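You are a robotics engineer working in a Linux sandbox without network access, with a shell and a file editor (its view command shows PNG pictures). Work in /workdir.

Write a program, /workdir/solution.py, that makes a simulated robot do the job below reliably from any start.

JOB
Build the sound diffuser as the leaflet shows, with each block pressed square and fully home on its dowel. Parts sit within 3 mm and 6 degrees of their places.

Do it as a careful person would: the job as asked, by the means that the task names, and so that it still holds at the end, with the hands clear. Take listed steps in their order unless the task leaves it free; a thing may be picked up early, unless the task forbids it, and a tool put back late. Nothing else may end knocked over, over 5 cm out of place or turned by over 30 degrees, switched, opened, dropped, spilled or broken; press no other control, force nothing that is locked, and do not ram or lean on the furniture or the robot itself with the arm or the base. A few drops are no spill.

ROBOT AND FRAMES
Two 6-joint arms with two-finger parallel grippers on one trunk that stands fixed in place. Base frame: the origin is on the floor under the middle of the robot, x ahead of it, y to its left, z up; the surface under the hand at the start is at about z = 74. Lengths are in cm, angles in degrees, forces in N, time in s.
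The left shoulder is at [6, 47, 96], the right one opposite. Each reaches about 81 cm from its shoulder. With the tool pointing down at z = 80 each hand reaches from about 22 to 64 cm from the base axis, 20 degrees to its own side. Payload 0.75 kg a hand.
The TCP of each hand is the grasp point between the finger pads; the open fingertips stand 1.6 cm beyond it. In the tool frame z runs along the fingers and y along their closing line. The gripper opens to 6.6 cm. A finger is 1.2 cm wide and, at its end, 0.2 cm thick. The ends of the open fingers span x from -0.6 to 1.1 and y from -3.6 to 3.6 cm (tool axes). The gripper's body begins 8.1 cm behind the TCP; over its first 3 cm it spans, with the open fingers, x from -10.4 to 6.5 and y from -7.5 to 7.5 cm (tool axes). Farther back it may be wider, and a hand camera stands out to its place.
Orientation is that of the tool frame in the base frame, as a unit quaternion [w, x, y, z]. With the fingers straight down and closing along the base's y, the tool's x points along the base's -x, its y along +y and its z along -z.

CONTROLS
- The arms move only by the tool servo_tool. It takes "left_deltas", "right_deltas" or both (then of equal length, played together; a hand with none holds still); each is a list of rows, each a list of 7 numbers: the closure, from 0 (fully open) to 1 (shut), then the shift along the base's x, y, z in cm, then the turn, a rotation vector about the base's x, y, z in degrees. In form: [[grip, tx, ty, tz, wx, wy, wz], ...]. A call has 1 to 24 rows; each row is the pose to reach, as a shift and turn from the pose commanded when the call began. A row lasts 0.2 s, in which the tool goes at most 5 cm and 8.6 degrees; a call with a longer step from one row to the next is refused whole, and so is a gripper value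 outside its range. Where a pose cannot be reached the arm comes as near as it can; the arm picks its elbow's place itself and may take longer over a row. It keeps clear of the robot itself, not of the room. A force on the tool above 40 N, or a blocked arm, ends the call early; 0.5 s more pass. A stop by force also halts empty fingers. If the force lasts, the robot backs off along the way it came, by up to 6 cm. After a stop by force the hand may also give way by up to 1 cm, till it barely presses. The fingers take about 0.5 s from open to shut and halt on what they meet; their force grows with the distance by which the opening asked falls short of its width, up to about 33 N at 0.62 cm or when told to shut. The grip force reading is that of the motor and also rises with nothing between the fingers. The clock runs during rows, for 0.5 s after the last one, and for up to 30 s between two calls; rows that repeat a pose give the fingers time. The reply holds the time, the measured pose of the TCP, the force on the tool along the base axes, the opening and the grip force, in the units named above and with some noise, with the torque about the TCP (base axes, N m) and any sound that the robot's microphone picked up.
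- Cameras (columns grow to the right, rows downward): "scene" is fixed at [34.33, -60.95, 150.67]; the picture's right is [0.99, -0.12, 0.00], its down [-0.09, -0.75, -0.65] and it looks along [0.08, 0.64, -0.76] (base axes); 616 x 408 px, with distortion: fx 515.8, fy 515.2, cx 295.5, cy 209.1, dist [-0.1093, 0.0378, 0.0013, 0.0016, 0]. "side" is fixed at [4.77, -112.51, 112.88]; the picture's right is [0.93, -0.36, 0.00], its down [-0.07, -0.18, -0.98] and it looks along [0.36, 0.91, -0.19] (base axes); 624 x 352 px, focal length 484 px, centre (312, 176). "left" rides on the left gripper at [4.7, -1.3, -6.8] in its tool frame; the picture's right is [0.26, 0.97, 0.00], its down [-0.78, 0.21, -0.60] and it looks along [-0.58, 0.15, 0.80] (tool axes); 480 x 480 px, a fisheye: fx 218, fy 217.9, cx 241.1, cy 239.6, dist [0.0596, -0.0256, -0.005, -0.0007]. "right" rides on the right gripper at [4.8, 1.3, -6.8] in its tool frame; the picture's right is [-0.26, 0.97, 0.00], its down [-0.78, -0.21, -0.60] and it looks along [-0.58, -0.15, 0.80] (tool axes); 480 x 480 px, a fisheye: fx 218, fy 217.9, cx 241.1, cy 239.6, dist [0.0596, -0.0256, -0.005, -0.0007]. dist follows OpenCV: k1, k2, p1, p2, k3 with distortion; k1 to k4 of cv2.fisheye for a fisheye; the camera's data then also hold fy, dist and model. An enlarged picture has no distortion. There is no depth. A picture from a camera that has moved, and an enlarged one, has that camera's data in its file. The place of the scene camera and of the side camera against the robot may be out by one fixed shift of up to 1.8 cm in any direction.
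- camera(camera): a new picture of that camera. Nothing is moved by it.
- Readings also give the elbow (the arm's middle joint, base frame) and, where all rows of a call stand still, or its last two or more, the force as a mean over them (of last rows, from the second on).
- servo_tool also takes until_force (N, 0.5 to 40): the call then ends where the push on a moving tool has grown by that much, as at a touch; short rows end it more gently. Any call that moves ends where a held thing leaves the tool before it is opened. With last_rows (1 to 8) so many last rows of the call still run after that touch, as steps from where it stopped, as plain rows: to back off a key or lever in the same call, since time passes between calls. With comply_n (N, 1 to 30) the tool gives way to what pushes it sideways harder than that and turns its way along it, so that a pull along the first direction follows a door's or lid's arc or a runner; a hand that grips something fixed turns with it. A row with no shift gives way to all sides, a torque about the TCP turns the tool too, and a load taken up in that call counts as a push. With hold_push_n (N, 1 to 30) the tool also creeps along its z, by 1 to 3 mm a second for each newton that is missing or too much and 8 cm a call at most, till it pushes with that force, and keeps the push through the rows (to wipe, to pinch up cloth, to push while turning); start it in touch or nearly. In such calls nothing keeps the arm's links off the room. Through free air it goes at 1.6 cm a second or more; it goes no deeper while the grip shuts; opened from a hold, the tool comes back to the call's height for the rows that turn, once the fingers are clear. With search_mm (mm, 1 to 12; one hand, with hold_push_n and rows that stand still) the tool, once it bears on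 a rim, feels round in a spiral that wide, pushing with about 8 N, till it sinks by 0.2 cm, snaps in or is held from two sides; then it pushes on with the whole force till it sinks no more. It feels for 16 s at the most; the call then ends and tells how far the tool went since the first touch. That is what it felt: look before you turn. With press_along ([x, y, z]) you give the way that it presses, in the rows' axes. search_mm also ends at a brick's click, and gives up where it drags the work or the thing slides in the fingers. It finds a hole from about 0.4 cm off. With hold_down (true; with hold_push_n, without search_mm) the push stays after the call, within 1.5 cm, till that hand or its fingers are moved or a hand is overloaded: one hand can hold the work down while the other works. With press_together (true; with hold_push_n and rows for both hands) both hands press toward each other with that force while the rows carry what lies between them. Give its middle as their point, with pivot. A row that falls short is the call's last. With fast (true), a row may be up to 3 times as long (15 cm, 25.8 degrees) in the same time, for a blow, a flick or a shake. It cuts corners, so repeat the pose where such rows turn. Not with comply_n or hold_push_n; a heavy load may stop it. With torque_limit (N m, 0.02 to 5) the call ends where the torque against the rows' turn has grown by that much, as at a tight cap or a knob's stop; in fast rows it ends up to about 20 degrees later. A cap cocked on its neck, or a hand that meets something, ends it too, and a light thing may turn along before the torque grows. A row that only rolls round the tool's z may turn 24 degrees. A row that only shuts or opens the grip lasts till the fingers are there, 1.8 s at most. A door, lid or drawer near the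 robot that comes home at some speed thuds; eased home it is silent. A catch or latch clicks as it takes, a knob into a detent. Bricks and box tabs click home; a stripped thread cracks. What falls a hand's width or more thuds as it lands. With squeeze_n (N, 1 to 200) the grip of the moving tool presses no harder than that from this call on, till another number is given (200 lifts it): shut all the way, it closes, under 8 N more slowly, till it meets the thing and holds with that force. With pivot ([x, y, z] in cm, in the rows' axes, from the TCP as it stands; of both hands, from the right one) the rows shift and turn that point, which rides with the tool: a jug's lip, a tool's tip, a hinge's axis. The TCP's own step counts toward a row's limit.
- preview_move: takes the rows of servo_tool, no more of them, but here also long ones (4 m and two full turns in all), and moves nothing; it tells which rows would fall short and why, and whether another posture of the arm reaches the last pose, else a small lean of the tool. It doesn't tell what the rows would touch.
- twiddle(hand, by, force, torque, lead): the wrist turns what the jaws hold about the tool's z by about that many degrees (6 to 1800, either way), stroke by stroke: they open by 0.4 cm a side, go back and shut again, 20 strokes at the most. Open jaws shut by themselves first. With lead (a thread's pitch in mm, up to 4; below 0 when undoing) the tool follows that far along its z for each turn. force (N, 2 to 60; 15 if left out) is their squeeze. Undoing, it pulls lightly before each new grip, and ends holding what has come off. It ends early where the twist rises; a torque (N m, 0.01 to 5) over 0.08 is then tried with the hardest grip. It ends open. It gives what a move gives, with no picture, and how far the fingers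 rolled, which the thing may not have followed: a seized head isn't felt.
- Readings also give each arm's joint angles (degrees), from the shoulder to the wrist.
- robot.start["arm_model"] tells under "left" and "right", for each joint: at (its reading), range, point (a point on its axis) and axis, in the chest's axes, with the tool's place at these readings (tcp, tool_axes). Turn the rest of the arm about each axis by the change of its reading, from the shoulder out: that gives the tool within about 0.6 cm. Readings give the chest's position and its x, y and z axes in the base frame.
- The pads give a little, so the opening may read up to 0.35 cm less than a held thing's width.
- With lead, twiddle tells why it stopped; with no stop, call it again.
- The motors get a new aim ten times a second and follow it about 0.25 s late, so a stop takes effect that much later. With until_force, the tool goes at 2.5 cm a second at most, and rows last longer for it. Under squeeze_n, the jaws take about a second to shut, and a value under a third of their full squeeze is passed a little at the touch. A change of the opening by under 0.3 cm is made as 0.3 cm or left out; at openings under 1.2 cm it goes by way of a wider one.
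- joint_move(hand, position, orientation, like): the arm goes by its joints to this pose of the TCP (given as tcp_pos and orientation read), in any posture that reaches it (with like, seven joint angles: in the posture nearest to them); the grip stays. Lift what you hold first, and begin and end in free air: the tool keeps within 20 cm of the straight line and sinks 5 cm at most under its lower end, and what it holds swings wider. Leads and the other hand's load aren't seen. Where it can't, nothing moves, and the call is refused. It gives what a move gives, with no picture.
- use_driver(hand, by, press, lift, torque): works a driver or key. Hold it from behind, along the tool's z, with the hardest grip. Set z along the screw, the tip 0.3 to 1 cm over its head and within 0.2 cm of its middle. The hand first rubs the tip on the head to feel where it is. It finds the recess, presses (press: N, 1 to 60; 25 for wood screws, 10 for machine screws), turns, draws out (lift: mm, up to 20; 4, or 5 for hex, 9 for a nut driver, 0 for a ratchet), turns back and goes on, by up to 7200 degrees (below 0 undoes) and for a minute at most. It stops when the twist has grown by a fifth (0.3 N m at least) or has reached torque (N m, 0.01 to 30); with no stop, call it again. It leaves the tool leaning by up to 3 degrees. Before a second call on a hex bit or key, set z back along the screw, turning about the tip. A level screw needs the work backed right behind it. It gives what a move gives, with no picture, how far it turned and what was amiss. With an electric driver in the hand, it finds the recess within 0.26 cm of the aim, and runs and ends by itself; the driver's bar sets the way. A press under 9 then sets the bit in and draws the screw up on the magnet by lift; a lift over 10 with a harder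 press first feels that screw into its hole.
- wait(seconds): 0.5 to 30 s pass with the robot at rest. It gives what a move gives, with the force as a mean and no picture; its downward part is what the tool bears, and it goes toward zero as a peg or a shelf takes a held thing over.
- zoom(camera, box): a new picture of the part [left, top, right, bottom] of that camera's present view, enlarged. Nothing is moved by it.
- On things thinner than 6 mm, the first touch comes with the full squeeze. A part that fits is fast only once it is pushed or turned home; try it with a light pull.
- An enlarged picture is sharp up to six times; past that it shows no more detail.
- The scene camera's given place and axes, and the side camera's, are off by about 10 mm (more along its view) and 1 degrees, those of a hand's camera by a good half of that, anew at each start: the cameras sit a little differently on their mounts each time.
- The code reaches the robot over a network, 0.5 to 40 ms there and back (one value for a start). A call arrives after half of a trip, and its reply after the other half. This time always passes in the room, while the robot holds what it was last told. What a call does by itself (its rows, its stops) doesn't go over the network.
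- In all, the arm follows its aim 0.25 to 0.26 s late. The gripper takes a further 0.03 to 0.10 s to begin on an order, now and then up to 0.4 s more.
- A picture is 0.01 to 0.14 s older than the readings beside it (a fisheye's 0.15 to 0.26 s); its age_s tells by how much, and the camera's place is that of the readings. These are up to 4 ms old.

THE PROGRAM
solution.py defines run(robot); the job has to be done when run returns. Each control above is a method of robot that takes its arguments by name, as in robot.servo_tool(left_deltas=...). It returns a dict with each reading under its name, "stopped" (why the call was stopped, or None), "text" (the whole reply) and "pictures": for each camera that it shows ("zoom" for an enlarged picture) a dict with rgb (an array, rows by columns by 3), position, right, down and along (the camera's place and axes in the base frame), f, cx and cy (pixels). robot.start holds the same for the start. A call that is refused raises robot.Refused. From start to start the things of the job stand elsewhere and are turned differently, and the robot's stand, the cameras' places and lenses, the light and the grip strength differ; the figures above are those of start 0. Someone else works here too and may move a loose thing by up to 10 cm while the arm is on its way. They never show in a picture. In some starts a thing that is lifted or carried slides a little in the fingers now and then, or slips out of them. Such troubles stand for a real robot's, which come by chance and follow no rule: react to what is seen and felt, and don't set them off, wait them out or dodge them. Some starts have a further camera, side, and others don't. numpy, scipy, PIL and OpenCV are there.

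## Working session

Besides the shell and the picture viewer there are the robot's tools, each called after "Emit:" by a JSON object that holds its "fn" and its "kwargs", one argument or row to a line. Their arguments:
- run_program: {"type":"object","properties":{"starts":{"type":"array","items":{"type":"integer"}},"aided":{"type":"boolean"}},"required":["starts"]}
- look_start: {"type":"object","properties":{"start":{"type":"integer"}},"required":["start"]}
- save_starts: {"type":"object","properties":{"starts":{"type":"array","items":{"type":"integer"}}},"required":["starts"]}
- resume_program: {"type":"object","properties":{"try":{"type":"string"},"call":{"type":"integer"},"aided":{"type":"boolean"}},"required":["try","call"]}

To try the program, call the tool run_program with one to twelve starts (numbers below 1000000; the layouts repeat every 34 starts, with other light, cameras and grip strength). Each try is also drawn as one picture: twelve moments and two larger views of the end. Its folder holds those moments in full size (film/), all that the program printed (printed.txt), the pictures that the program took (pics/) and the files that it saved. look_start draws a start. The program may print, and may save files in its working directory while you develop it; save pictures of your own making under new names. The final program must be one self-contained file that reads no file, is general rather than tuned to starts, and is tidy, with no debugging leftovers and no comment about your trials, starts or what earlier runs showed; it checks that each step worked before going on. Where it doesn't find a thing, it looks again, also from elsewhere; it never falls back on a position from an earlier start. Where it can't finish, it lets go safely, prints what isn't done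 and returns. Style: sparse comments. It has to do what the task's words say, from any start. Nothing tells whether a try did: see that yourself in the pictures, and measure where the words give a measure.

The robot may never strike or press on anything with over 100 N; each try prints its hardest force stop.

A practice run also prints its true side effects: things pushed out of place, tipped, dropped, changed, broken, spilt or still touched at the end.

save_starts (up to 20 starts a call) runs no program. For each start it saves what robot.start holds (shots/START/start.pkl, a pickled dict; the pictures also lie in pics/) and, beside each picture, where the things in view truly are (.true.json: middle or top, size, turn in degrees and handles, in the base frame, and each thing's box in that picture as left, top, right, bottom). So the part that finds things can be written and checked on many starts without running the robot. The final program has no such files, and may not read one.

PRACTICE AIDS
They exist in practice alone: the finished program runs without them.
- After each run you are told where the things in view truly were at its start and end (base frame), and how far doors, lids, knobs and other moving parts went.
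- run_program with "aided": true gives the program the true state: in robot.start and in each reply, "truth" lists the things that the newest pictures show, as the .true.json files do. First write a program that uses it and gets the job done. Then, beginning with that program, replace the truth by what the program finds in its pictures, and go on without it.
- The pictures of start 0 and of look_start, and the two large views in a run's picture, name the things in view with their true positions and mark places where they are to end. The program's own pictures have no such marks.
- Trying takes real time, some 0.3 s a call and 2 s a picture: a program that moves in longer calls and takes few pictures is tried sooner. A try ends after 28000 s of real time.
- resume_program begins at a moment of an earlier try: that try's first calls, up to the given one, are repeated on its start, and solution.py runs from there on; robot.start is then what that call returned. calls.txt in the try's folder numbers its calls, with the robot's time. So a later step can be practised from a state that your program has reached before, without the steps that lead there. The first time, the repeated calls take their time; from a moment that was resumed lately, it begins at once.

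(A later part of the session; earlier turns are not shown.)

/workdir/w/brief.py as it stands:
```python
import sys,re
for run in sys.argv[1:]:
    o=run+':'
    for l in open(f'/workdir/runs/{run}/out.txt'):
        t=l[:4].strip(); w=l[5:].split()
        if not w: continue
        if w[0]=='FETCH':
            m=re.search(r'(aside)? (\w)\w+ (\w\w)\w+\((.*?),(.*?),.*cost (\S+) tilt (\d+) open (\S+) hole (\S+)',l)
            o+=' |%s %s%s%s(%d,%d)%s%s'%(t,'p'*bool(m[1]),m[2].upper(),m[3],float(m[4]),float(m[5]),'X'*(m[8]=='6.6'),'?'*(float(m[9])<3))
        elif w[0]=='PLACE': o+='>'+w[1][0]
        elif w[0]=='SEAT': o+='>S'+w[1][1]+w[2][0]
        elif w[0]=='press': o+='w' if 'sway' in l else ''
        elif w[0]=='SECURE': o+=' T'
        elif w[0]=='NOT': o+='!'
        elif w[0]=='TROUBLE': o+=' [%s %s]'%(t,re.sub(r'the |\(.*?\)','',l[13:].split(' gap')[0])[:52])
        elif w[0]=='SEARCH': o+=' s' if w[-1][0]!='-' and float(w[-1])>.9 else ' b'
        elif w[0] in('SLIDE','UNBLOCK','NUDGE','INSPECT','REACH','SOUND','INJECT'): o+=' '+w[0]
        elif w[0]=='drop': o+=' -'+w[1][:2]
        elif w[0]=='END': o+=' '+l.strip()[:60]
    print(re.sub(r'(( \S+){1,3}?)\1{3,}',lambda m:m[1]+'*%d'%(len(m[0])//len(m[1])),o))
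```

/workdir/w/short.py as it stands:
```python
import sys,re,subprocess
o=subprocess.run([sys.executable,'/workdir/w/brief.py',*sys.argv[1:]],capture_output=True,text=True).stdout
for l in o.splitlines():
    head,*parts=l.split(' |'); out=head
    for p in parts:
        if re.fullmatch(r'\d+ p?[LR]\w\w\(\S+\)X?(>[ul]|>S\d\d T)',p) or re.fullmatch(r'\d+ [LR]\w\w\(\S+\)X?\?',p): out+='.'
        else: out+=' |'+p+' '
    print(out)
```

Emit:
{"fn": "run_program", "kwargs": {
  "starts": [5100,5137,5174,5211,5248,5285,5322,5359,5396,5433,5470,5507],
  "aided": false
}}

```text
start 5100: the program ran to its end; ended at 1477 s after 954 calls; force stops 1, the hardest at 40 N; side effects: none; picture: runs/029_start5100/film.png
truly, at the start (base frame, cm): diffuser board middle [48.9, -1.5, 75.7], turned -90.0 degrees; cream block middle [48.8, -17.8, 75.5], turned 75.0 degrees; cream block middle [29.3, -10.8, 75.5], turned -103.0 degrees; cream block middle [35.7, -10.8, 75.5], turned 87.0 degrees; cream block middle [38.6, 23.5, 75.5], turned -7.0 degrees; teal block middle [50.4, -25.0, 76.0], turned -85.0 degrees; teal block middle [31.1, 22.5, 76.0], turned 17.0 degrees; teal block middle [60.2, 23.9, 76.0], turned -53.0 degrees; orange block middle [47.7, 24.9, 76.0], turned -33.0 degrees; orange block middle [41.0, -17.9, 76.0], turned -139.0 degrees; orange block middle [32.5, 3.3, 76.0], turned 151.0 degrees; orange block middle [62.7, 2.6, 76.0], turned -109.0 degrees; brown block middle [36.0, 12.1, 76.0], turned -11.0 degrees; brown block middle [58.9, -15.6, 76.0], turned -12.0 degrees; brown block middle [59.6, -24.6, 76.0], turned 60.0 degrees; green plug middle [38.1, 30.5, 74.6], turned -90.0 degrees
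truly, at the end (base frame, cm): diffuser board middle [37.1, 3.7, 75.7], turned -81.0 degrees; cream block middle [35.4, 1.3, 77.5], turned 10.0 degrees; cream block middle [30.0, 8.9, 77.5], turned 9.0 degrees; cream block middle [44.3, -1.5, 77.5], turned -170.0 degrees; cream block middle [38.9, 6.1, 77.5], turned -171.0 degrees; teal block middle [39.5, 2.0, 79.0], turned -171.0 degrees; teal block middle [34.1, 9.5, 79.0], turned 100.0 degrees; teal block middle [32.0, -3.4, 79.0], turned 100.0 degrees; orange block middle [38.2, 10.2, 80.5], turned -171.0 degrees; orange block middle [36.1, -2.8, 80.5], turned 9.0 degrees; orange block middle [30.7, 4.8, 80.5], turned 9.0 degrees; orange block middle [43.6, 2.6, 80.5], turned 100.0 degrees; brown block middle [40.2, -2.1, 82.0], turned -171.0 degrees; brown block middle [43.0, 6.7, 82.0], turned -80.0 degrees; brown block middle [34.8, 5.4, 82.0], turned -81.0 degrees; blue plug middle [38.1, 43.0, 74.6], turned -90.0 degrees

start 5137: the program ran to its end; ended at 1318 s after 867 calls; force stops 0; side effects: none; picture: runs/029_start5137/film.png
truly, at the start (base frame, cm): diffuser board middle [48.9, -1.5, 75.7], turned -90.0 degrees; cream block middle [41.4, -23.3, 75.5], turned 38.0 degrees; cream block middle [43.4, -31.5, 75.5], turned -46.0 degrees; cream block middle [48.7, 16.1, 75.5], turned 12.0 degrees; cream block middle [47.3, 23.6, 75.5], turned -97.0 degrees; teal block middle [54.0, -20.6, 76.0], turned 12.0 degrees; teal block middle [30.3, -3.4, 76.0], turned 78.0 degrees; teal block middle [41.9, 12.5, 76.0], turned -86.0 degrees; orange block middle [55.8, 11.8, 76.0], turned -21.0 degrees; orange block middle [62.8, -9.5, 76.0], turned -121.0 degrees; orange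 block middle [33.0, 12.0, 76.0], turned -86.0 degrees; orange block middle [58.7, 22.4, 76.0], turned -156.0 degrees; brown block middle [32.0, -16.9, 76.0], turned -88.0 degrees; brown block middle [62.7, 5.6, 76.0], turned 89.0 degrees; brown block middle [68.6, -26.1, 76.0], turned 97.0 degrees; green plug middle [38.1, 30.5, 74.6], turned -90.0 degrees
truly, at the end (base frame, cm): diffuser board middle [38.1, -8.7, 75.7], turned -100.0 degrees; cream block middle [35.7, -10.4, 77.5], turned -100.0 degrees; cream block middle [40.6, -7.0, 77.5], turned 81.0 degrees; cream block middle [43.1, -15.9, 77.5], turned -9.0 degrees; cream block middle [33.1, -1.4, 77.5], turned -100.0 degrees; teal block middle [37.2, -2.2, 79.0], turned 170.0 degrees; teal block middle [30.9, -13.7, 79.0], turned -102.0 degrees; teal block middle [39.8, -11.1, 79.0], turned -10.0 degrees; orange block middle [35.0, -14.4, 80.5], turned -10.0 degrees; orange block middle [43.9, -11.9, 80.5], turned -100.0 degrees; orange block middle [32.4, -5.5, 80.5], turned 170.0 degrees; orange block middle [41.3, -2.9, 80.5], turned 170.0 degrees; brown block middle [39.0, -15.2, 82.0], turned -10.0 degrees; brown block middle [44.6, -7.8, 82.0], turned 80.0 degrees; brown block middle [36.5, -6.3, 82.0], turned -11.0 degrees; blue plug middle [38.1, 43.0, 74.6], turned -90.0 degrees

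start 5174: the program ran to its end; ended at 1562 s after 985 calls; force stops 0; side effects: none; picture: runs/029_start5174/film.png
truly, at the start (base frame, cm): diffuser board middle [48.9, -1.5, 75.7], turned -90.0 degrees; cream block middle [48.5, -19.0, 75.5], turned -70.0 degrees; cream block middle [34.1, -15.0, 75.5], turned -86.0 degrees; cream block middle [31.2, 12.2, 75.5], turned -57.0 degrees; cream block middle [34.1, 5.2, 75.5], turned -69.0 degrees; teal block middle [30.7, -3.3, 76.0], turned 138.0 degrees; teal block middle [37.7, 21.8, 76.0], turned 1.0 degrees; teal block middle [62.1, 27.2, 76.0], turned -2.0 degrees; orange block middle [62.9, 17.3, 76.0], turned -56.0 degrees; orange block middle [31.4, -23.8, 76.0], turned 89.0 degrees; orange block middle [48.0, 12.7, 76.0], turned -163.0 degrees; orange block middle [56.4, 15.7, 76.0], turned 88.0 degrees; brown block middle [57.9, -22.5, 76.0], turned 105.0 degrees; brown block middle [41.8, -24.0, 76.0], turned 91.0 degrees; brown block middle [62.4, -4.5, 76.0], turned 87.0 degrees; green plug middle [38.1, 30.5, 74.6], turned -90.0 degrees
truly, at the end (base frame, cm): diffuser board middle [36.8, -7.9, 75.7], turned -88.0 degrees; cream block middle [43.3, -13.9, 77.5], turned -178.0 degrees; cream block middle [34.8, -10.1, 77.5], turned 92.0 degrees; cream block middle [30.4, -2.0, 77.5], turned 92.0 degrees; cream block middle [38.8, -5.8, 77.5], turned -86.0 degrees; teal block middle [34.5, -1.8, 79.0], turned -178.0 degrees; teal block middle [30.8, -14.4, 79.0], turned 2.0 degrees; teal block middle [39.0, -9.9, 79.0], turned 3.0 degrees; orange block middle [35.0, -14.2, 80.5], turned 2.0 degrees; orange block middle [43.1, -9.8, 80.5], turned -178.0 degrees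; orange block middle [38.6, -1.6, 80.5], turned 3.0 degrees; orange block middle [30.5, -6.1, 80.5], turned 93.0 degrees; brown block middle [42.9, -5.6, 82.0], turned -88.0 degrees; brown block middle [39.1, -14.1, 82.0], turned -178.0 degrees; brown block middle [34.7, -5.9, 82.0], turned 2.0 degrees; blue plug middle [38.1, 43.0, 74.6], turned -90.0 degrees

start 5211: the program ran to its end; ended at 1519 s after 995 calls; force stops 0; side effects: none; picture: runs/029_start5211/film.png
truly, at the start (base frame, cm): diffuser board middle [49.0, -6.5, 75.7], turned -90.0 degrees; cream block middle [34.0, -34.4, 75.5], turned 51.0 degrees; cream block middle [31.8, -25.1, 75.5], turned -39.0 degrees; cream block middle [29.1, 8.8, 75.5], turned 2.0 degrees; cream block middle [57.5, 11.3, 75.5], turned -133.0 degrees; teal block middle [62.8, -30.8, 76.0], turned 172.0 degrees; teal block middle [30.6, 16.3, 76.0], turned -129.0 degrees; teal block middle [64.4, -9.0, 76.0], turned 130.0 degrees; orange block middle [50.2, 20.2, 76.0], turned -62.0 degrees; orange block middle [53.6, -37.1, 76.0], turned 18.0 degrees; orange block middle [41.7, 10.1, 76.0], turned -26.0 degrees; orange block middle [42.7, 20.6, 76.0], turned -104.0 degrees; brown block middle [31.5, -6.2, 76.0], turned -115.0 degrees; brown block middle [59.3, -22.5, 76.0], turned -22.0 degrees; brown block middle [44.1, -25.2, 76.0], turned 93.0 degrees; green plug middle [38.0, 27.9, 74.6], turned -97.0 degrees
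truly, at the end (base frame, cm): diffuser board middle [36.8, -6.6, 75.7], turned -80.0 degrees; cream block middle [44.1, -11.6, 77.5], turned 10.0 degrees; cream block middle [35.2, -9.0, 77.5], turned -79.0 degrees; cream block middle [38.5, -4.2, 77.5], turned 10.0 degrees; cream block middle [29.6, -1.5, 77.5], turned -80.0 degrees; teal block middle [39.3, -8.3, 79.0], turned 101.0 degrees; teal block middle [33.7, -0.8, 79.0], turned -170.0 degrees; teal block middle [31.8, -13.8, 79.0], turned -170.0 degrees; orange block middle [30.4, -5.6, 80.5], turned -169.0 degrees; orange block middle [35.9, -13.1, 80.5], turned 100.0 degrees; orange block middle [43.3, -7.5, 80.5], turned 10.0 degrees; orange block middle [37.8, -0.1, 80.5], turned -80.0 degrees; brown block middle [42.6, -3.4, 82.0], turned 10.0 degrees; brown block middle [34.5, -4.9, 82.0], turned 10.0 degrees; brown block middle [40.0, -12.3, 82.0], turned 10.0 degrees; blue plug middle [38.0, 34.0, 74.6], turned -90.0 degrees

start 5248: the program ran to its end; ended at 1368 s after 881 calls; force stops 0; side effects: none; picture: runs/029_start5248/film.png
truly, at the start (base frame, cm): diffuser board middle [49.0, -1.5, 75.7], turned -90.0 degrees; cream block middle [30.3, -19.2, 75.5], turned -142.0 degrees; cream block middle [51.1, -31.7, 75.5], turned 40.0 degrees; cream block middle [34.9, 0.3, 75.5], turned -6.0 degrees; cream block middle [54.8, 26.3, 75.5], turned -136.0 degrees; teal block middle [42.9, -28.1, 76.0], turned 115.0 degrees; teal block middle [41.4, 24.6, 76.0], turned 24.0 degrees; teal block middle [51.0, 16.5, 76.0], turned -166.0 degrees; orange block middle [67.3, 20.3, 76.0], turned 53.0 degrees; orange block middle [30.9, -8.5, 76.0], turned -90.0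 degrees; orange block middle [32.2, 8.6, 76.0], turned -115.0 degrees; orange block middle [63.2, 3.1, 76.0], turned -86.0 degrees; brown block middle [39.4, -20.5, 76.0], turned 29.0 degrees; brown block middle [62.9, -14.4, 76.0], turned -92.0 degrees; brown block middle [58.0, -21.4, 76.0], turned 128.0 degrees; green plug middle [38.0, 30.5, 74.6], turned -90.0 degrees
truly, at the end (base frame, cm): diffuser board middle [38.2, -7.1, 75.7], turned -109.0 degrees; cream block middle [35.6, -8.4, 77.5], turned -18.0 degrees; cream block middle [40.9, -5.8, 77.5], turned 71.0 degrees; cream block middle [42.1, -15.0, 77.5], turned -109.0 degrees; cream block middle [34.4, 0.8, 77.5], turned 161.0 degrees; teal block middle [30.3, -11.0, 79.0], turned -108.0 degrees; teal block middle [39.5, -9.7, 79.0], turned 161.0 degrees; teal block middle [38.3, -0.5, 79.0], turned 161.0 degrees; orange block middle [43.5, -11.1, 80.5], turned 71.0 degrees; orange block middle [33.0, -3.1, 80.5], turned 72.0 degrees; orange block middle [42.2, -1.9, 80.5], turned 72.0 degrees; orange block middle [34.3, -12.3, 80.5], turned 162.0 degrees; brown block middle [38.2, -13.6, 82.0], turned -18.0 degrees; brown block middle [44.8, -7.1, 82.0], turned -18.0 degrees; brown block middle [36.9, -4.5, 82.0], turned -19.0 degrees; green plug middle [38.0, 30.5, 74.6], turned -90.0 degrees

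start 5285: the program ran to its end; ended at 1326 s after 848 calls; force stops 1, the hardest at 40 N; side effects: none; picture: runs/029_start5285/film.png
truly, at the start (base frame, cm): diffuser board middle [39.8, 7.2, 75.7], turned 173.0 degrees; cream block middle [31.9, -18.7, 75.5], turned 54.0 degrees; cream block middle [63.0, -2.2, 75.5], turned -19.0 degrees; cream block middle [34.9, 35.6, 75.5], turned 27.0 degrees; cream block middle [42.9, 29.1, 75.5], turned -138.0 degrees; teal block middle [47.6, -8.6, 76.0], turned -90.0 degrees; teal block middle [70.4, 33.9, 76.0], turned 142.0 degrees; teal block middle [56.5, 0.8, 76.0], turned 85.0 degrees; orange block middle [31.9, 27.1, 76.0], turned -172.0 degrees; orange block middle [47.1, -20.5, 76.0], turned 34.0 degrees; orange block middle [53.7, 26.1, 76.0], turned -109.0 degrees; orange block middle [58.8, 13.2, 76.0], turned -130.0 degrees; brown block middle [37.1, -9.7, 76.0], turned 154.0 degrees; brown block middle [57.7, -19.1, 76.0], turned -57.0 degrees; brown block middle [61.8, -12.3, 76.0], turned 144.0 degrees; green lead middle [48.1, 42.5, 74.3]
truly, at the end (base frame, cm): diffuser board middle [39.5, 7.2, 75.7], turned 173.0 degrees; cream block middle [32.6, 1.7, 77.5], turned 86.0 degrees; cream block middle [41.3, 4.8, 77.5], turned -7.0 degrees; cream block middle [46.4, 12.6, 77.5], turned -7.0 degrees; cream block middle [37.7, 9.4, 77.5], turned 84.0 degrees; teal block middle [37.2, 5.3, 79.0], turned -96.0 degrees; teal block middle [45.9, 8.4, 79.0], turned 83.0 degrees; teal block middle [34.1, 14.1, 79.0], turned -96.0 degrees; orange block middle [33.6, 9.9, 80.5], turned 174.0 degrees; orange block middle [36.7, 1.2, 80.5], turned -97.0 degrees; orange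 block middle [42.3, 13.1, 80.5], turned -7.0 degrees; orange block middle [45.4, 4.3, 80.5], turned 83.0 degrees; brown block middle [40.8, 0.7, 82.0], turned 83.0 degrees; brown block middle [33.1, 5.8, 82.0], turned -7.0 degrees; brown block middle [41.8, 8.9, 82.0], turned -97.0 degrees; green plug middle [38.1, 40.5, 74.6], turned -90.0 degrees

start 5322: the program ran to its end; ended at 1403 s after 901 calls; force stops 1, the hardest at 41 N; side effects: none; picture: runs/029_start5322/film.png
truly, at the start (base frame, cm): diffuser board middle [45.7, -2.1, 75.7], turned -85.0 degrees; cream block middle [39.5, -26.2, 75.5], turned -121.0 degrees; cream block middle [33.1, -16.9, 75.5], turned -102.0 degrees; cream block middle [41.1, 13.5, 75.5], turned 9.0 degrees; cream block middle [39.5, 24.0, 75.5], turned -163.0 degrees; teal block middle [50.4, -31.8, 76.0], turned -127.0 degrees; teal block middle [33.2, 12.9, 76.0], turned -164.0 degrees; teal block middle [52.7, 25.8, 76.0], turned 151.0 degrees; orange block middle [61.6, 5.5, 76.0], turned 115.0 degrees; orange block middle [43.7, -18.2, 76.0], turned -157.0 degrees; orange block middle [30.2, -2.9, 76.0], turned -94.0 degrees; orange block middle [50.0, 13.1, 76.0], turned 11.0 degrees; brown block middle [62.3, -23.0, 76.0], turned -31.0 degrees; brown block middle [64.3, -10.5, 80.0], turned 171.0 degrees; brown block middle [52.0, -17.6, 76.0], turned -129.0 degrees; green plug middle [38.1, 30.5, 74.6], turned -90.0 degrees
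truly, at the end (base frame, cm): diffuser board middle [37.1, -8.6, 75.7], turned -87.0 degrees; cream block middle [39.1, -6.4, 77.5], turned 3.0 degrees; cream block middle [35.2, -10.8, 77.5], turned 3.0 degrees; cream block middle [30.6, -2.6, 77.5], turned 92.0 degrees; cream block middle [43.6, -14.5, 77.5], turned -178.0 degrees; teal block middle [39.3, -10.6, 79.0], turned 93.0 degrees; teal block middle [34.8, -2.5, 79.0], turned -178.0 degrees; teal block middle [31.2, -15.1, 79.0], turned -178.0 degrees; orange block middle [38.9, -2.3, 80.5], turned -178.0 degrees; orange block middle [30.8, -6.8, 80.5], turned -87.0 degrees; orange block middle [43.4, -10.4, 80.5], turned 2.0 degrees; orange block middle [35.3, -14.9, 80.5], turned -177.0 degrees; brown block middle [43.3, -6.2, 82.0], turned -87.0 degrees; brown block middle [35.0, -6.6, 82.0], turned -178.0 degrees; brown block middle [39.5, -14.7, 82.0], turned 2.0 degrees; blue plug middle [38.1, 43.0, 74.6], turned -90.0 degrees

start 5359: the program ran to its end; ended at 1716 s after 1055 calls; force stops 0; side effects: none; picture: runs/029_start5359/film.png
truly, at the start (base frame, cm): diffuser board middle [58.2, 4.1, 75.7], turned -81.0 degrees; cream block middle [42.9, -26.9, 75.5], turned -17.0 degrees; cream block middle [35.3, -7.3, 75.5], turned -148.0 degrees; cream block middle [35.9, 3.0, 75.5], turned 59.0 degrees; cream block middle [65.3, 30.1, 75.5], turned 39.0 degrees; teal block middle [40.6, 11.0, 76.0], turned -177.0 degrees; teal block middle [34.9, 33.5, 76.0], turned 168.0 degrees; teal block middle [35.9, 21.0, 76.0], turned -111.0 degrees; orange block middle [53.6, 27.2, 76.0], turned 72.0 degrees; orange block middle [51.3, -26.6, 76.0], turned -96.0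 degrees; orange block middle [44.1, 23.8, 76.0], turned 47.0 degrees; orange block middle [62.8, 20.5, 78.5], turned -69.0 degrees; brown block middle [46.8, -12.5, 76.0], turned -159.0 degrees; brown block middle [40.1, -20.5, 76.0], turned 157.0 degrees; brown block middle [61.3, -18.0, 76.0], turned 118.0 degrees; green plug middle [43.1, 35.5, 74.6], turned -90.0 degrees
truly, at the end (base frame, cm): diffuser board middle [42.9, -17.0, 75.7], turned -79.0 degrees; cream block middle [44.6, -14.6, 77.5], turned -78.0 degrees; cream block middle [50.3, -21.9, 77.5], turned 103.0 degrees; cream block middle [41.3, -19.5, 77.5], turned -78.0 degrees; cream block middle [35.6, -12.1, 77.5], turned 11.0 degrees; teal block middle [45.4, -18.6, 79.0], turned 102.0 degrees; teal block middle [38.1, -24.3, 79.0], turned 102.0 degrees; teal block middle [39.7, -11.3, 79.0], turned 102.0 degrees; orange block middle [36.4, -16.2, 80.5], turned 102.0 degrees; orange block middle [43.7, -10.5, 80.5], turned 102.0 degrees; orange block middle [42.1, -23.5, 80.5], turned 12.0 degrees; orange block middle [49.5, -17.8, 80.5], turned -79.0 degrees; brown block middle [46.2, -22.7, 82.0], turned -168.0 degrees; brown block middle [48.6, -13.7, 82.0], turned -168.0 degrees; brown block middle [40.5, -15.4, 82.0], turned -168.0 degrees; blue plug middle [43.1, 44.0, 74.6], turned -90.0 degrees

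start 5396: the program ran to its end; ended at 1437 s after 916 calls; force stops 2, the hardest at 40 N; side effects: none; picture: runs/029_start5396/film.png
truly, at the start (base frame, cm): diffuser board middle [57.1, 5.7, 75.7], turned 122.0 degrees; cream block middle [45.5, -12.6, 75.5], turned 63.0 degrees; cream block middle [56.6, -12.0, 75.5], turned -82.0 degrees; cream block middle [38.5, 7.9, 75.5], turned 13.0 degrees; cream block middle [37.1, 18.8, 75.5], turned -119.0 degrees; teal block middle [34.8, -27.1, 76.0], turned 79.0 degrees; teal block middle [35.4, 28.4, 77.0], turned -85.0 degrees; teal block middle [69.0, 24.0, 76.0], turned 80.0 degrees; orange block middle [48.0, 24.0, 76.0], turned -171.0 degrees; orange block middle [38.8, -20.2, 76.0], turned -62.0 degrees; orange block middle [37.9, 0.3, 76.0], turned -171.0 degrees; orange block middle [63.4, 31.9, 76.0], turned -4.0 degrees; brown block middle [67.3, -17.1, 76.0], turned 17.0 degrees; brown block middle [47.0, -20.9, 76.0], turned 126.0 degrees; brown block middle [35.8, -9.4, 76.0], turned -42.0 degrees; green plug middle [43.0, 35.5, 74.6], turned -90.0 degrees
truly, at the end (base frame, cm): diffuser board middle [51.1, 19.0, 75.7], turned 138.0 degrees; cream block middle [59.8, 19.4, 77.5], turned 46.0 degrees; cream block middle [42.2, 18.4, 77.5], turned -42.0 degrees; cream block middle [51.2, 16.0, 77.5], turned 138.0 degrees; cream block middle [50.9, 21.9, 77.5], turned 138.0 degrees; teal block middle [57.0, 16.3, 79.0], turned 137.0 degrees; teal block middle [48.1, 18.8, 79.0], turned -131.0 degrees; teal block middle [50.5, 27.7, 79.0], turned 136.0 degrees; orange block middle [56.7, 22.2, 80.5], turned 138.0 degrees; orange block middle [45.3, 15.7,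 80.5], turned -132.0 degrees; orange block middle [47.8, 24.6, 80.5], turned 48.0 degrees; orange block middle [54.3, 13.2, 80.5], turned 138.0 degrees; brown block middle [53.9, 19.1, 82.0], turned -42.0 degrees; brown block middle [48.4, 12.9, 82.0], turned -131.0 degrees; brown block middle [45.0, 21.5, 82.0], turned 139.0 degrees; blue plug middle [43.0, 44.0, 74.6], turned -90.0 degrees

start 5433: the program ran to its end; ended at 1548 s after 978 calls; force stops 0; side effects: none; picture: runs/029_start5433/film.png
truly, at the start (base frame, cm): diffuser board middle [53.9, 3.5, 75.7], turned -90.0 degrees; cream block middle [57.2, -22.6, 75.5], turned -12.0 degrees; cream block middle [38.8, 4.2, 75.5], turned -73.0 degrees; cream block middle [37.9, 12.5, 75.5], turned 145.0 degrees; cream block middle [41.8, 20.5, 75.5], turned 44.0 degrees; teal block middle [35.5, -5.1, 76.0], turned -20.0 degrees; teal block middle [38.1, 29.3, 76.0], turned -131.0 degrees; teal block middle [67.4, 31.3, 76.0], turned 167.0 degrees; orange block middle [55.4, 28.4, 76.0], turned 143.0 degrees; orange block middle [43.0, -25.6, 76.0], turned 36.0 degrees; orange block middle [48.6, 19.3, 78.5], turned -100.0 degrees; orange block middle [63.1, 18.1, 76.0], turned -140.0 degrees; brown block middle [45.4, -12.7, 76.0], turned 65.0 degrees; brown block middle [58.5, -14.8, 76.0], turned -163.0 degrees; brown block middle [70.3, -27.4, 76.0], turned 85.0 degrees; green plug middle [43.1, 35.5, 74.6], turned -90.0 degrees
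truly, at the end (base frame, cm): diffuser board middle [40.1, -10.9, 75.7], turned -81.0 degrees; cream block middle [38.4, -13.2, 77.5], turned -170.0 degrees; cream block middle [41.9, -8.5, 77.5], turned -83.0 degrees; cream block middle [47.3, -16.0, 77.5], turned -170.0 degrees; cream block middle [33.0, -5.7, 77.5], turned 9.0 degrees; teal block middle [42.5, -12.6, 79.0], turned -171.0 degrees; teal block middle [37.1, -5.1, 79.0], turned -80.0 degrees; teal block middle [35.0, -18.0, 79.0], turned 100.0 degrees; orange block middle [46.6, -11.9, 80.5], turned 10.0 degrees; orange block middle [33.7, -9.8, 80.5], turned -81.0 degrees; orange block middle [41.2, -4.4, 80.5], turned -171.0 degrees; orange block middle [39.1, -17.3, 80.5], turned 9.0 degrees; brown block middle [46.0, -7.8, 82.0], turned -80.0 degrees; brown block middle [37.8, -9.2, 82.0], turned -171.0 degrees; brown block middle [43.2, -16.7, 82.0], turned -81.0 degrees; blue plug middle [43.1, 44.0, 74.6], turned -90.0 degrees

start 5470: the program ran to its end; ended at 1459 s after 911 calls; force stops 3, the hardest at 40 N; side effects: none; picture: runs/029_start5470/film.png
truly, at the start (base frame, cm): diffuser board middle [49.0, -1.5, 75.7], turned -90.0 degrees; cream block middle [28.8, -20.3, 75.5], turned -94.0 degrees; cream block middle [35.3, -16.0, 75.5], turned -127.0 degrees; cream block middle [52.5, 14.9, 75.5], turned -167.0 degrees; cream block middle [63.4, 6.7, 75.5], turned -64.0 degrees; teal block middle [31.8, -5.7, 76.0], turned -169.0 degrees; teal block middle [43.2, 16.2, 76.0], turned 150.0 degrees; teal block middle [61.6, 14.8, 76.0], turned -1.0 degrees; orange block middle [62.9, 23.6, 76.0], turned -79.0 degrees; orange block middle [65.2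, -21.0, 76.0], turned 62.0 degrees; orange block middle [32.4, 12.4, 76.0], turned -156.0 degrees; orange block middle [33.2, 2.4, 76.0], turned 51.0 degrees; brown block middle [44.4, -16.2, 76.0], turned 151.0 degrees; brown block middle [54.9, -22.9, 76.0], turned -94.0 degrees; brown block middle [44.5, -23.5, 76.0], turned -38.0 degrees; green plug middle [38.0, 30.5, 74.6], turned -90.0 degrees
truly, at the end (base frame, cm): diffuser board middle [39.9, -6.7, 75.7], turned -101.0 degrees; cream block middle [42.4, -5.1, 77.5], turned -101.0 degrees; cream block middle [37.5, -8.3, 77.5], turned -101.0 degrees; cream block middle [35.1, 0.6, 77.5], turned 169.0 degrees; cream block middle [44.9, -14.0, 77.5], turned -101.0 degrees; teal block middle [39.2, -0.2, 79.0], turned 169.0 degrees; teal block middle [41.6, -9.1, 79.0], turned 169.0 degrees; teal block middle [32.7, -11.6, 79.0], turned 169.0 degrees; orange block middle [34.3, -3.4, 80.5], turned 170.0 degrees; orange block middle [36.7, -12.4, 80.5], turned -12.0 degrees; orange block middle [43.2, -1.0, 80.5], turned -11.0 degrees; orange block middle [45.7, -9.9, 80.5], turned -101.0 degrees; brown block middle [38.3, -4.2, 82.0], turned 170.0 degrees; brown block middle [40.8, -13.2, 82.0], turned 169.0 degrees; brown block middle [46.5, -5.9, 82.0], turned -12.0 degrees; blue plug middle [38.0, 43.0, 74.6], turned -90.0 degrees

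start 5507: the program ran to its end; ended at 1458 s after 940 calls; force stops 0; side effects: none; picture: runs/029_start5507/film.png
truly, at the start (base frame, cm): diffuser board middle [48.9, -16.5, 75.7], turned -90.0 degrees; cream block middle [32.1, -16.8, 75.5], turned -115.0 degrees; cream block middle [48.9, -46.9, 75.5], turned -167.0 degrees; cream block middle [32.3, 7.0, 75.5], turned -24.0 degrees; cream block middle [34.2, -0.4, 75.5], turned 153.0 degrees; teal block middle [34.1, -45.1, 76.0], turned 123.0 degrees; teal block middle [32.7, -7.1, 76.0], turned -171.0 degrees; teal block middle [62.1, 5.2, 76.0], turned 168.0 degrees; orange block middle [44.3, 10.0, 76.0], turned 166.0 degrees; orange block middle [57.6, -40.0, 76.0], turned -43.0 degrees; orange block middle [61.1, -2.1, 76.0], turned 170.0 degrees; orange block middle [47.2, -0.5, 76.0], turned -173.0 degrees; brown block middle [40.9, -32.6, 76.0], turned -158.0 degrees; brown block middle [33.4, -26.5, 76.0], turned -178.0 degrees; brown block middle [60.9, -30.8, 76.0], turned 174.0 degrees; green plug middle [38.1, 15.5, 74.6], turned -90.0 degrees
truly, at the end (base frame, cm): diffuser board middle [47.6, -26.3, 75.7], turned -82.0 degrees; cream block middle [49.4, -24.0, 77.5], turned 8.0 degrees; cream block middle [54.6, -31.6, 77.5], turned 9.0 degrees; cream block middle [40.6, -21.0, 77.5], turned -83.0 degrees; cream block middle [45.8, -28.7, 77.5], turned -172.0 degrees; teal block middle [49.9, -28.1, 79.0], turned -82.0 degrees; teal block middle [44.7, -20.4, 79.0], turned -172.0 degrees; teal block middle [42.3, -33.3, 79.0], turned 98.0 degrees; orange block middle [48.8, -19.9, 80.5], turned -172.0 degrees; orange block middle [41.2, -25.1, 80.5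], turned -172.0 degrees; orange block middle [46.4, -32.8, 80.5], turned -86.0 degrees; orange block middle [54.1, -27.5, 80.5], turned -172.0 degrees; brown block middle [45.3, -24.5, 82.0], turned 98.0 degrees; brown block middle [53.5, -23.4, 82.0], turned -82.0 degrees; brown block middle [50.5, -32.2, 82.0], turned -172.0 degrees; blue plug middle [38.1, 28.0, 74.6], turned -90.0 degrees
```

```bash
cd /workdir/w; python short.py $(cd ../runs; ls -d 029_*) | cut -c1-700; cd ../runs; cat 029_*/printed.txt; grep -h "TROUBLE.*passed its limit" 029_*/out.txt | cut -c1-160; grep -l Traceback 029_*/out.txt
```

```text
029_start5100:... |158 pRbr(36,12)>l SLIDE [209 stopped in row 15 : held thing left tool; commanded ] b  |216 pLcr(29,-10)>u SLIDE b b . |330 Rcr(49,-17) -or>S22 T  |384 Rcr(32,-18)>S03w T  |429 Lcr(55,11)>S30w T ....................... |1388 Lbr(37,-12)>S01 T INSPECT 1477 END cpu 109 steps 100 pending [] 
029_start5137: -te. |108 pRte(30,-3)>l SLIDE b b . |217 Rcr(41,-23)>S22w T .................. |1016 Rbr(53,-13)>S01 [1031 block or board has shifted]>S13 T .... |1238 Rbr(54,-10)>S21w T INSPECT 1318 END cpu 106 steps 89 pending [] 
029_start5174: -or s*6.. |170 pRte(30,-2) -cr>l>l . |220 pRcr(48,-18)X>l SLIDE b b .. |381 Lcr(31,12)>S30 [403 block or board has shifted]>S30 T  |432 Rcr(51,-21)>S03 -orw T .. |588 Rte(36,9)>S33w T  |654 Lte(62,28) -or>l . |716 Rte(35,8) -or>S12 T .............. |1351 Rbr(42,-25)>S01 T -br -br .... |1490 Rbr(43,-24)>S21 T INSPECT 1562 END cpu 119 steps 108 pending [] 
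029_start5211: |72 pRbr(31,-6)>l SLIDE [124 stopped in row 11 : held thing left tool; commanded ] b SLIDE b b ... |284 Lcr(57,11)>S30w T . |363 Rte(34,-28) [377 stopped in row 5 : held thing left tool; commanded p] -te s .. |470 Lte(34,17)>S20w T UNBLOCK NUDGE -te -br . |593 Rte(35,-25)>S33 [611 block or board has shifted]>S33w T . |688 Lor(33,18)>S10 [702 stopped in row 6 : held thing left tool; commanded p] -or s s . |724 Lor(34,27)>u>u -or .. |856 Ror(51,-32)>S23w -br T .. |980 Lor(55,13) [991 stopped in row 5 : held thing left tool; commanded p] -or s ... |1104 Ror(36,7)>S02 [1128 stopped in row 5 : held thing left tool; commanded p] -or s ....... |1424 Rbr(47,-21)>S21 T INSPECT 1519 END
029_start5248:. |92 pLor(31,8)?>l  |112 pRor(30,-8)>l SLIDE b b  |183 pRbr(39,-20)>l SLIDE b b . |279 Rcr(30,-19)  |284 Lcr(54,26)>S30 -cr T .. |417 Rcr(31,9)>S03w T ................. |1270 Rbr(62,-14)>u -cr  |1301 Rbr(52,-14)>S01 T INSPECT 1368 END cpu 100 steps 92 pending [] 
029_start5285: s*6.. |214 Rcr(32,-18)>S03w T UNBLOCK  |265 pLte(57,1)X>l -or ................ |981 Lbr(37,-9) [995 stopped in row 5 : held thing left tool; commanded p] -br s ...... |1246 Lbr(36,-8)>S21 T INSPECT 1326 END cpu 112 steps 91 pending [] 
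029_start5322:... |156 pRbr(52,-17)>l SLIDE b b  |202 Rcr(39,-26)>S11w T  |252 Rcr(32,-27)>S22w T  |303 Lcr(40,14)>S30w T ... |471 Rte(41,-24)>S12 [498 block or board has shifted]>S12 T .... |663 Rte(36,6)>S33w T  |725 Lor(61,5)>S10w T .. |897 Ror(40,-37) -br>u  |936 Ror(38,-26)>S02 -br T ........ |1325 Rbr(42,-24)>S01 T INSPECT 1403 END cpu 102 steps 93 pending [] 
029_start5359: s*10 -cr s*6..... |321 pRcr(42,-27)>u -cr  |348 pLcr(41,-4)>u SLIDE [398 stopped in row 12 : held thing left tool; commanded ] -te b SLIDE [421 stopped in row 11 : held thing left tool; commanded ] b SLIDE [450 stopped in row 11 : held thing left tool; commanded ] b SLIDE b b  |483 Rcr(35,2)>S22w T ....... |860 Lte(35,21)>S20w T . |962 Lte(39,2) -cr>u  |989 Rte(40,0)>S33w T ............. |1644 Rbr(47,-35)>S21 T INSPECT 1716 END cpu 136 steps 120 pending [] 
029_start5396: -te |73 pRcr(36,19)  |92 pRcr(36,19)X -cr  |96 pLor(47,24)>u SLIDE [151 stopped in row 8 : held thing left tool; commanded p] b SLIDE [172 stopped in row 14 : held thing left tool; commanded ] b  |179 Lcr(38,8)>S11w T . |276 Rcr(56,-11)>u>u . |355 Rcr(45,-12) -or>u s s ... |530 Rte(34,-27) [550 stopped in row 7 : held thing left tool; commanded p] -te s ........ |902 Lor(46,-2)>S23 [928 block or board has shifted]>S23 T .... |1124 Lbr(45,0)>S13w T ... |1325 Lbr(39,-6)>u>u  |1359 Lbr(43,3)>S21 T INSPECT 1437 END cpu 104 steps 97 pending [] 
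029_start5433:... |172 pLcr(38,3)>u SLIDE [222 stopped in row 13 : held thing left tool; commanded ] b  |229 pRor(42,-26)>l SLIDE b SLIDE b b  |290 Rcr(56,-23)>S22w T . |399 Rcr(37,12)>S03w T . |519 Lte(38,29)>S12 [547 block or board has shifted]>u [558 block met something on its way down]>u [570 block met something on its way down]>u -te s  |586 Lte(50,8)>u>u . |674 Rte(53,-33) -te  |688 Rte(53,-33)? -br  |698 Rte(53,-33)>u>S33 [742 block or board has shifted]>S12 [749 block or board has shifted]>S12 T .. |836 Rte(40,4)>S33w T ............. |1477 Rbr(46,-28)>S13 T INSPECT 1548 END cpu 112 steps 106 pending [] 
029_start5470:.. |132 pRor(33,3) -or  |137 pRor(33,3)?>l  |163 pRbr(44,-15)>l SLIDE [198 stopped in row 16 : held thing left tool; commanded ] b .. |307 Lcr(52,15)>S30w T . |396 Lcr(63,7)X>u -cr  |434 Rcr(29,3)>S03w T ...... |764 Ror(40,-39)>S02w T ..... |1024 Ror(65,-20) b b>l ....... |1386 Rbr(42,-24)>S01 T INSPECT 1459 END cpu 102 steps 96 pending [] 
029_start5507: s |77 pRbr(33,-26)?>l .. |157 pRbr(41,-32)X?  |166 pRbr(41,-32)X? -br s s  |181 pRbr(45,-38)?>u SLIDE b b  |240 Rcr(32,-16)>S11w T . |335 Rcr(32,7)>S30w T  |381 Rcr(49,-47)>S03 [408 block or board has shifted]>S03w T  |441 Rte(34,-45)>S12www [491 block or board has shifted]>S12w T . |564 Rte(36,4)>S33w T .. |670 Rte(51,-8)>S20 T -br .. |790 Lor(44,10) -br>u ... |966 Ror(61,-2)X>S23 [1001 block or board has shifted]>S23w T  |1046 Lbr(52,33)? -br ... |1174 Lbr(53,33)? -br .. |1238 Rbr(48,-8)>S13 [1256 block or board has shifted]>S13 T . |1309 Lbr(51,34)? -br .. |1382 Rbr(45,-8)>S21 T INSPECT 1458 END cpu 95 steps 104 pending [] 
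```

```bash
cd /workdir/runs; grep -h "SECURE\|fixed\|FIXED" 029_start5507/out.txt | cut -c1-130
```

```text
 277 SECURE cream(50.7,-23.7,77.6) [ 0.04 -0.16  0.11  0.03 -0.01  0.32]
 288    fixed [ 0.02 -0.05  0.08  0.04  0.08  0.19]
 323 SECURE cream(47.3,-28.4,77.5) [-0.02  0.01 -0.01  0.37 -0.02  0.25]
 335    fixed [-0.02  0.   -0.01  0.31  0.05  0.2 ]
 369 SECURE cream(41.7,-20.9,77.5) [ 0.   -0.11  0.04  0.1   0.05  0.  ]
 381    fixed [-0.01 -0.06  0.04  0.37 -0.06 -0.15]
 429 SECURE cream(56.0,-31.3,77.5) [-0.03  0.03  0.01  0.53  0.1   0.65]
 441    fixed [0.01 0.01 0.02 0.46 0.06 0.68]
 516 SECURE teal(51.0,-27.9,79.0) [-0.08 -0.03 -0.    0.14  0.1  -0.19]
 529    fixed [-0.02 -0.01 -0.    0.13  0.09  0.01]
 610 SECURE teal(43.3,-33.3,79.0) [-0.   -0.01 -0.06  0.46 -0.5  -0.07]
 622    fixed [ 0.01 -0.   -0.07  0.6  -0.42 -0.15]
 702 SECURE teal(45.4,-20.4,79.0) [-0.01  0.01 -0.01  0.04  0.27 -0.04]
 713    fixed [ 0.01  0.01 -0.02 -0.19  0.26 -0.11]
 779 SECURE orange(54.9,-27.4,80.7) [-0.   -0.02  0.08  0.15 -0.28  0.21]
 790    fixed [ 0.02 -0.02  0.06  0.17 -0.33  0.13]
 874 SECURE orange(49.5,-19.8,80.6) [-0.01 -0.04  0.07 -0.04 -0.39  0.35]
 886    fixed [ 0.02 -0.03  0.05 -0.03 -0.39  0.23]
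 954 SECURE orange(41.9,-25.2,80.5) [-0.04 -0.01 -0.07 -0.24 -0.44  0.59]
 966    fixed [-0.02 -0.01 -0.07 -0.12 -0.42  0.44]
1033 SECURE orange(47.2,-32.8,80.7) [-0.01 -0.03  0.15  0.13  0.38 -2.91]
1046    fixed [ 0.02 -0.    0.13  0.14  0.18 -3.27]
1153 SECURE brown(54.1,-23.4,82.0) [-0.08  0.   -0.11 -0.07 -0.35  0.52]
1164    fixed [-0.06 -0.   -0.11 -0.01 -0.32  0.51]
1288 SECURE brown(51.1,-32.2,82.1) [-0.02  0.   -0.03  0.01 -0.08 -0.39]
1299    fixed [-0.01 -0.02 -0.04 -0.1  -0.12 -0.22]
1433 SECURE brown(45.9,-24.6,82.2) [ 0.03  0.    0.1  -0.39 -0.29 -0.43]
1445    fixed [ 0.02 -0.    0.1  -0.38 -0.2  -0.53]
```

```bash
cd /workdir/runs; awk '$1>=519 && $1<=775' 029_start5433/out.txt | cut -c1-190 | grep -v "line miss" | head -90
```

```text
 519    v086 c321 r n14 sup 0.90/535 slack 0.04/0.15
 519    fixed [ 0.01  0.    0.08  0.4  -0.77 -1.99]
 519 FETCH  left teal(38.3,29.2,76.0) cost 1.9 tilt 45 open 5.0 hole 8.0 q [-54.  36. 115.  55.  58.  32.]
 533    v087 c327 l n14 sup 0.96/219 slack 0.14/0.21
 535    v088 c329 l n14 sup 0.98/209 slack 0.05/0.09
 538       gap 3.89
 539    v089 c333 l n14 sup 0.98/111 slack 0.04/0.06 load 0.98 [0. 0. 0.]
 539 SEAT (1, 2) teal left tilt 45 q [-53.  58.  53. -39.  33.  53.]
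 547    v090 c336 l n15 sup 0.91/431 slack 0.04/0.12 load 0.48 [-1.26  0.84 13.63] err [ 1.34 -0.36  4.76 -2.23 14.12 -1.33] +cream(27.4,-18.1,75.5)
 547 TROUBLE the block or the board has shifted gap 3.97 [-12.   13.7   1.7]
 549    v091 c338 l n15 sup 0.90/431 slack 0.14/0.13 load 0.69 [-0.01  1.07  1.86]
 549 PLACE up [48.64  6.1 ] 0 tilt 61
 556    v092 c341 l n15 sup 0.92/201 slack 0.06/0.12 load 0.71 [-0.04  0.05 -0.34]
 558 TROUBLE the block met something on its way down gap 3.94 [-5.4  9.8 10.1]
 560    v093 c344 l n15 sup 0.87/192 slack 0.06/0.14 load 0.69 [-0.22  0.02 -0.31]
 560 PLACE up [41.01 23.1 ] 0 tilt 60
 568    v094 c347 l n15 sup 0.90/72 slack 0.11/0.14 load 0.68 [ 0.   -0.01 -0.22]
 570 TROUBLE the block met something on its way down gap 3.92 [-7.3  8.4 11.1]
 572    v095 c350 l n15 sup 0.85/81 slack 0.09/0.12 load 0.68 [-0.59  0.07 -0.2 ]
 572 PLACE up [52.88  9.5 ] 0 tilt 60
 579    v096 c353 l n15 sup 0.90/77 slack 0.05/0.04 load 0.70 [-0.    0.01  0.34]
 584    drop teal(52.9,9.3,77.0)
 584    v097 c357 l n15 sup 0.95/242 slack 0.04/0.06 +teal(50.8,8.8,76.0)
 584 SEARCH 0 [4, 2, 4, 3] board 2.5
 586    v098 c359 l n15 sup 0.97/180 slack 0.05/0.07
 586 FETCH  left teal(50.8,8.8,76.0) cost 1.9 tilt 45 open 5.0 hole 6.4 q [ -53.   54.   72.   57.   52. -109.]
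 590    v099 c361 l n15 sup 0.95/211 slack 0.08/0.10
 591    v100 c363 l n15 sup 0.95/191 slack 0.07/0.09
 596       gap 3.89
 598    v101 c368 l n15 sup 0.93/46 slack 0.04/0.05 load 0.98 [0. 0. 0.]
 598 PLACE up [41.43  5.59] 0 tilt 45
 610    v102 c372 l n16 sup 0.89/315 slack 0.08/0.20 load 0.99 [0.24 0.41 0.98] +cream(28.0,9.7,75.5)
 610 PLACE up [51.42  8.08] 0 tilt 44
 613    v103 c374 l n16 sup 0.93/116 slack 0.07/0.13 load 0.99 [-0.01  0.    0.  ]
 618    v104 c378 l n16 sup 0.92/292 slack 0.07/0.11
 618 FETCH  left teal(51.5,8.0,77.0) cost 0.4 tilt 15 open 5.0 hole 8.0 q [-44.  55.  52.  13.  66. -64.]
 629    v105 c381 l n16 sup 0.91/196 slack 0.11/0.11
 630    v106 c383 l n16 sup 0.93/206 slack 0.11/0.14
 634       gap 3.89
 636    v107 c387 l n16 sup 0.97/80 slack 0.07/0.13 load 0.97 [0. 0. 0.]
 636 SEAT (2, 0) teal left tilt 15 q [-57.  51.  58.  -7.  58.  24.]
 643    v108 c390 l n16 sup 0.90/313 slack 0.03/0.08 load 0.96 [ 0.01 -0.04 -0.07] err [-0.13  0.03  4.87 -0.01  0.19 -0.04]
 645    v109 c392 l n16 sup 0.89/324 slack 0.03/0.03 load 0.96 [0.   0.02 0.04] err [-0.23  0.12  3.48  0.32  0.59 -0.14]
 651    v110 c397 l n16 sup 0.89/315 slack 0.01/0.08 load 0.91 [ 0.   -0.01  0.02] err [-0.05 -0.05  1.94 -0.09  0.26 -0.  ]
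 657    v111 c402 l n16 sup 0.88/320 slack 0.04/0.10 load 0.99 [ 0.04 -0.04  0.51] err [-0.04  0.01  0.15 -0.2   0.61 -0.65]
 658       press 14  F [  6.9 -11.2  22.5] miss [-0.01 -0.   -0.19] at [-0.01 -0.01 -0.05]
 660       press 2  F [-0.1  0.8  7.8] miss [0.   0.01 0.  ] at [-0.02 -0.01 -0.05]
 663    v112 c407 l n16 sup 0.91/613 slack 0.02/0.09
 663 SECURE teal(37.0,-5.1,79.1) [-0.01  0.02 -0.    0.07  0.35  0.57]
 666    v113 c410 l n15 sup 0.87/426 slack 0.02/0.03
 671       bear True 8.2 [-7.6 11.9 -1. ] stopped in row 14 (left hand): the force on the tool changed by as much as was asked; the  miss [ 0.09 -0.01  0.17]
 674    v114 c415 l n15 sup 0.92/633 slack 0.02/0.07
 674    fixed [ 0.01  0.04 -0.02  0.04  0.05  0.51]
 674 FETCH  right teal(53.6,-33.2,75.9) cost 2.3 tilt 45 open 5.0 hole 8.0 q [ -2.  38. 108.  78.  39.  50.]
 688    drop teal(53.6,-33.2,75.9)
 688    v115 c421 r n15 sup 0.91/566 slack 0.07/0.10 +teal(53.4,-33.0,76.0)
 688 FETCH  right teal(53.4,-33.0,76.0) cost 2.2 tilt 30 open 5.0 hole 2.0 q [  5.  36. 103.  50.  32.  82.]
 698    drop brown(39.3,-50.3,76.0)
 698    v116 c424 r n15 sup 0.98/202 slack 0.11/0.12 +brown(39.4,-50.1,76.0)
 698 FETCH  right teal(53.5,-33.0,76.0) cost 2.3 tilt 30 open 5.0 hole 5.2 q [  4.  36. 104.  51.  32.  81.]
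 707    v117 c427 r n15 sup 0.92/471 slack 0.02/0.04
 709    v118 c429 r n15 sup 0.93/400 slack 0.01/0.04
 713       gap 3.89
 714    v119 c433 r n15 sup 0.92/282 slack 0.04/0.06 load 1.00 [0. 0. 0.]
 714 PLACE up [ 58.95 -19.33] 0 tilt 60
 727    v120 c437 r n15 sup 0.92/218 slack 0.05/0.11 load 0.88 [ -1.88   1.48 -24.44]
 727 SEAT (3, 3) teal right tilt 36 q [ 61.  17. 131. -72.  26. 119.]
 735    v121 c441 r n15 sup 0.89/547 slack 0.02/0.03 load 0.94 [ 0.03  0.04 -2.21] err [ 0.09 -0.04  5.08  2.18  0.31 -0.47]
 737    v122 c443 r n15 sup 0.86/448 slack 0.02/0.05 load 0.91 [ 0.01  0.01 -0.45] err [ 0.24 -0.21  3.58  0.11 -0.66 -0.73]
 742    v123 c448 r n15 sup 0.86/398 slack 0.04/0.09 load 0.94 [ 0.03 -0.01 -1.51] err [ 0.   -0.09  2.12  1.47  0.68 -0.36]
 742 TROUBLE the block or the board has shifted gap 3.89 [-2.9 -5.   3.4]
 744    v124 c450 r n15 sup 0.88/516 slack 0.03/0.09 load 0.96 [ 0.03  0.03 -2.27]
 744 SEAT (1, 2) teal right tilt 29 q [ 52.  27. 107. -39.  27.  76.]
 747    v125 c452 r n15 sup 0.93/597 slack 0.08/0.10 load 0.94 [ 0.03 -0.02 -0.92] err [ 0.13 -0.12  4.81  0.93 -0.09 -0.07]
 749    v126 c454 r n15 sup 0.94/581 slack 0.03/0.16 load 0.97 [ 0.1  -0.   -4.42] err [ 0.26  0.07  3.42  4.47 -0.12 -0.04]
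 749 TROUBLE the block or the board has shifted gap 3.89 [-6.1 -7.5  0.1]
 750    v127 c456 r n15 sup 0.90/587 slack 0.02/0.02 load 0.96 [ 0.   -0.02 -0.23]
 750 SEAT (1, 2) teal right tilt 24 q [ 51.  28. 102. -26.  33.  63.]
 753    v128 c458 r n15 sup 0.93/589 slack 0.04/0.03 load 0.96 [ 0.   -0.02  0.03] err [ 0.09 -0.07  4.91 -0.02  0.11 -0.07]
 754    v129 c460 r n15 sup 0.89/582 slack 0.04/0.05 load 0.98 [0.   0.01 0.08] err [ 0.27  0.12  3.4  -0.12 -0.07  0.02]
 759    v130 c464 r n15 sup 0.86/532 slack 0.03/0.04 load 0.91 [ 0.04 -0.05  0.21] err [ 0.15 -0.09  1.97 -0.41 -0.66  0.16]
 765    v131 c469 r n15 sup 0.87/499 slack 0.01/0.09 load 1.00 [-0.08  0.03 -1.11] err [0.05 0.06 0.1  0.99 0.37 0.29]
 767       press 14  F [-3.1 -4.2 13.9] miss [-0.01 -0.01 -0.18] at [ 0.02 -0.01 -0.08]
 768       press 2  F [ 0.2 -1.6  6.8] miss [-0.   -0.    0.01] at [ 0.03 -0.02 -0.07]
 771    v132 c474 r n15 sup 0.93/668 slack 0.04/0.09
 771 SECURE teal(42.4,-12.7,79.0) [ 0.02  0.03 -0.03 -0.17 -0.14 -0.2 ]
 774    v133 c477 r n15 sup 0.92/681 slack 0.03/0.05
```

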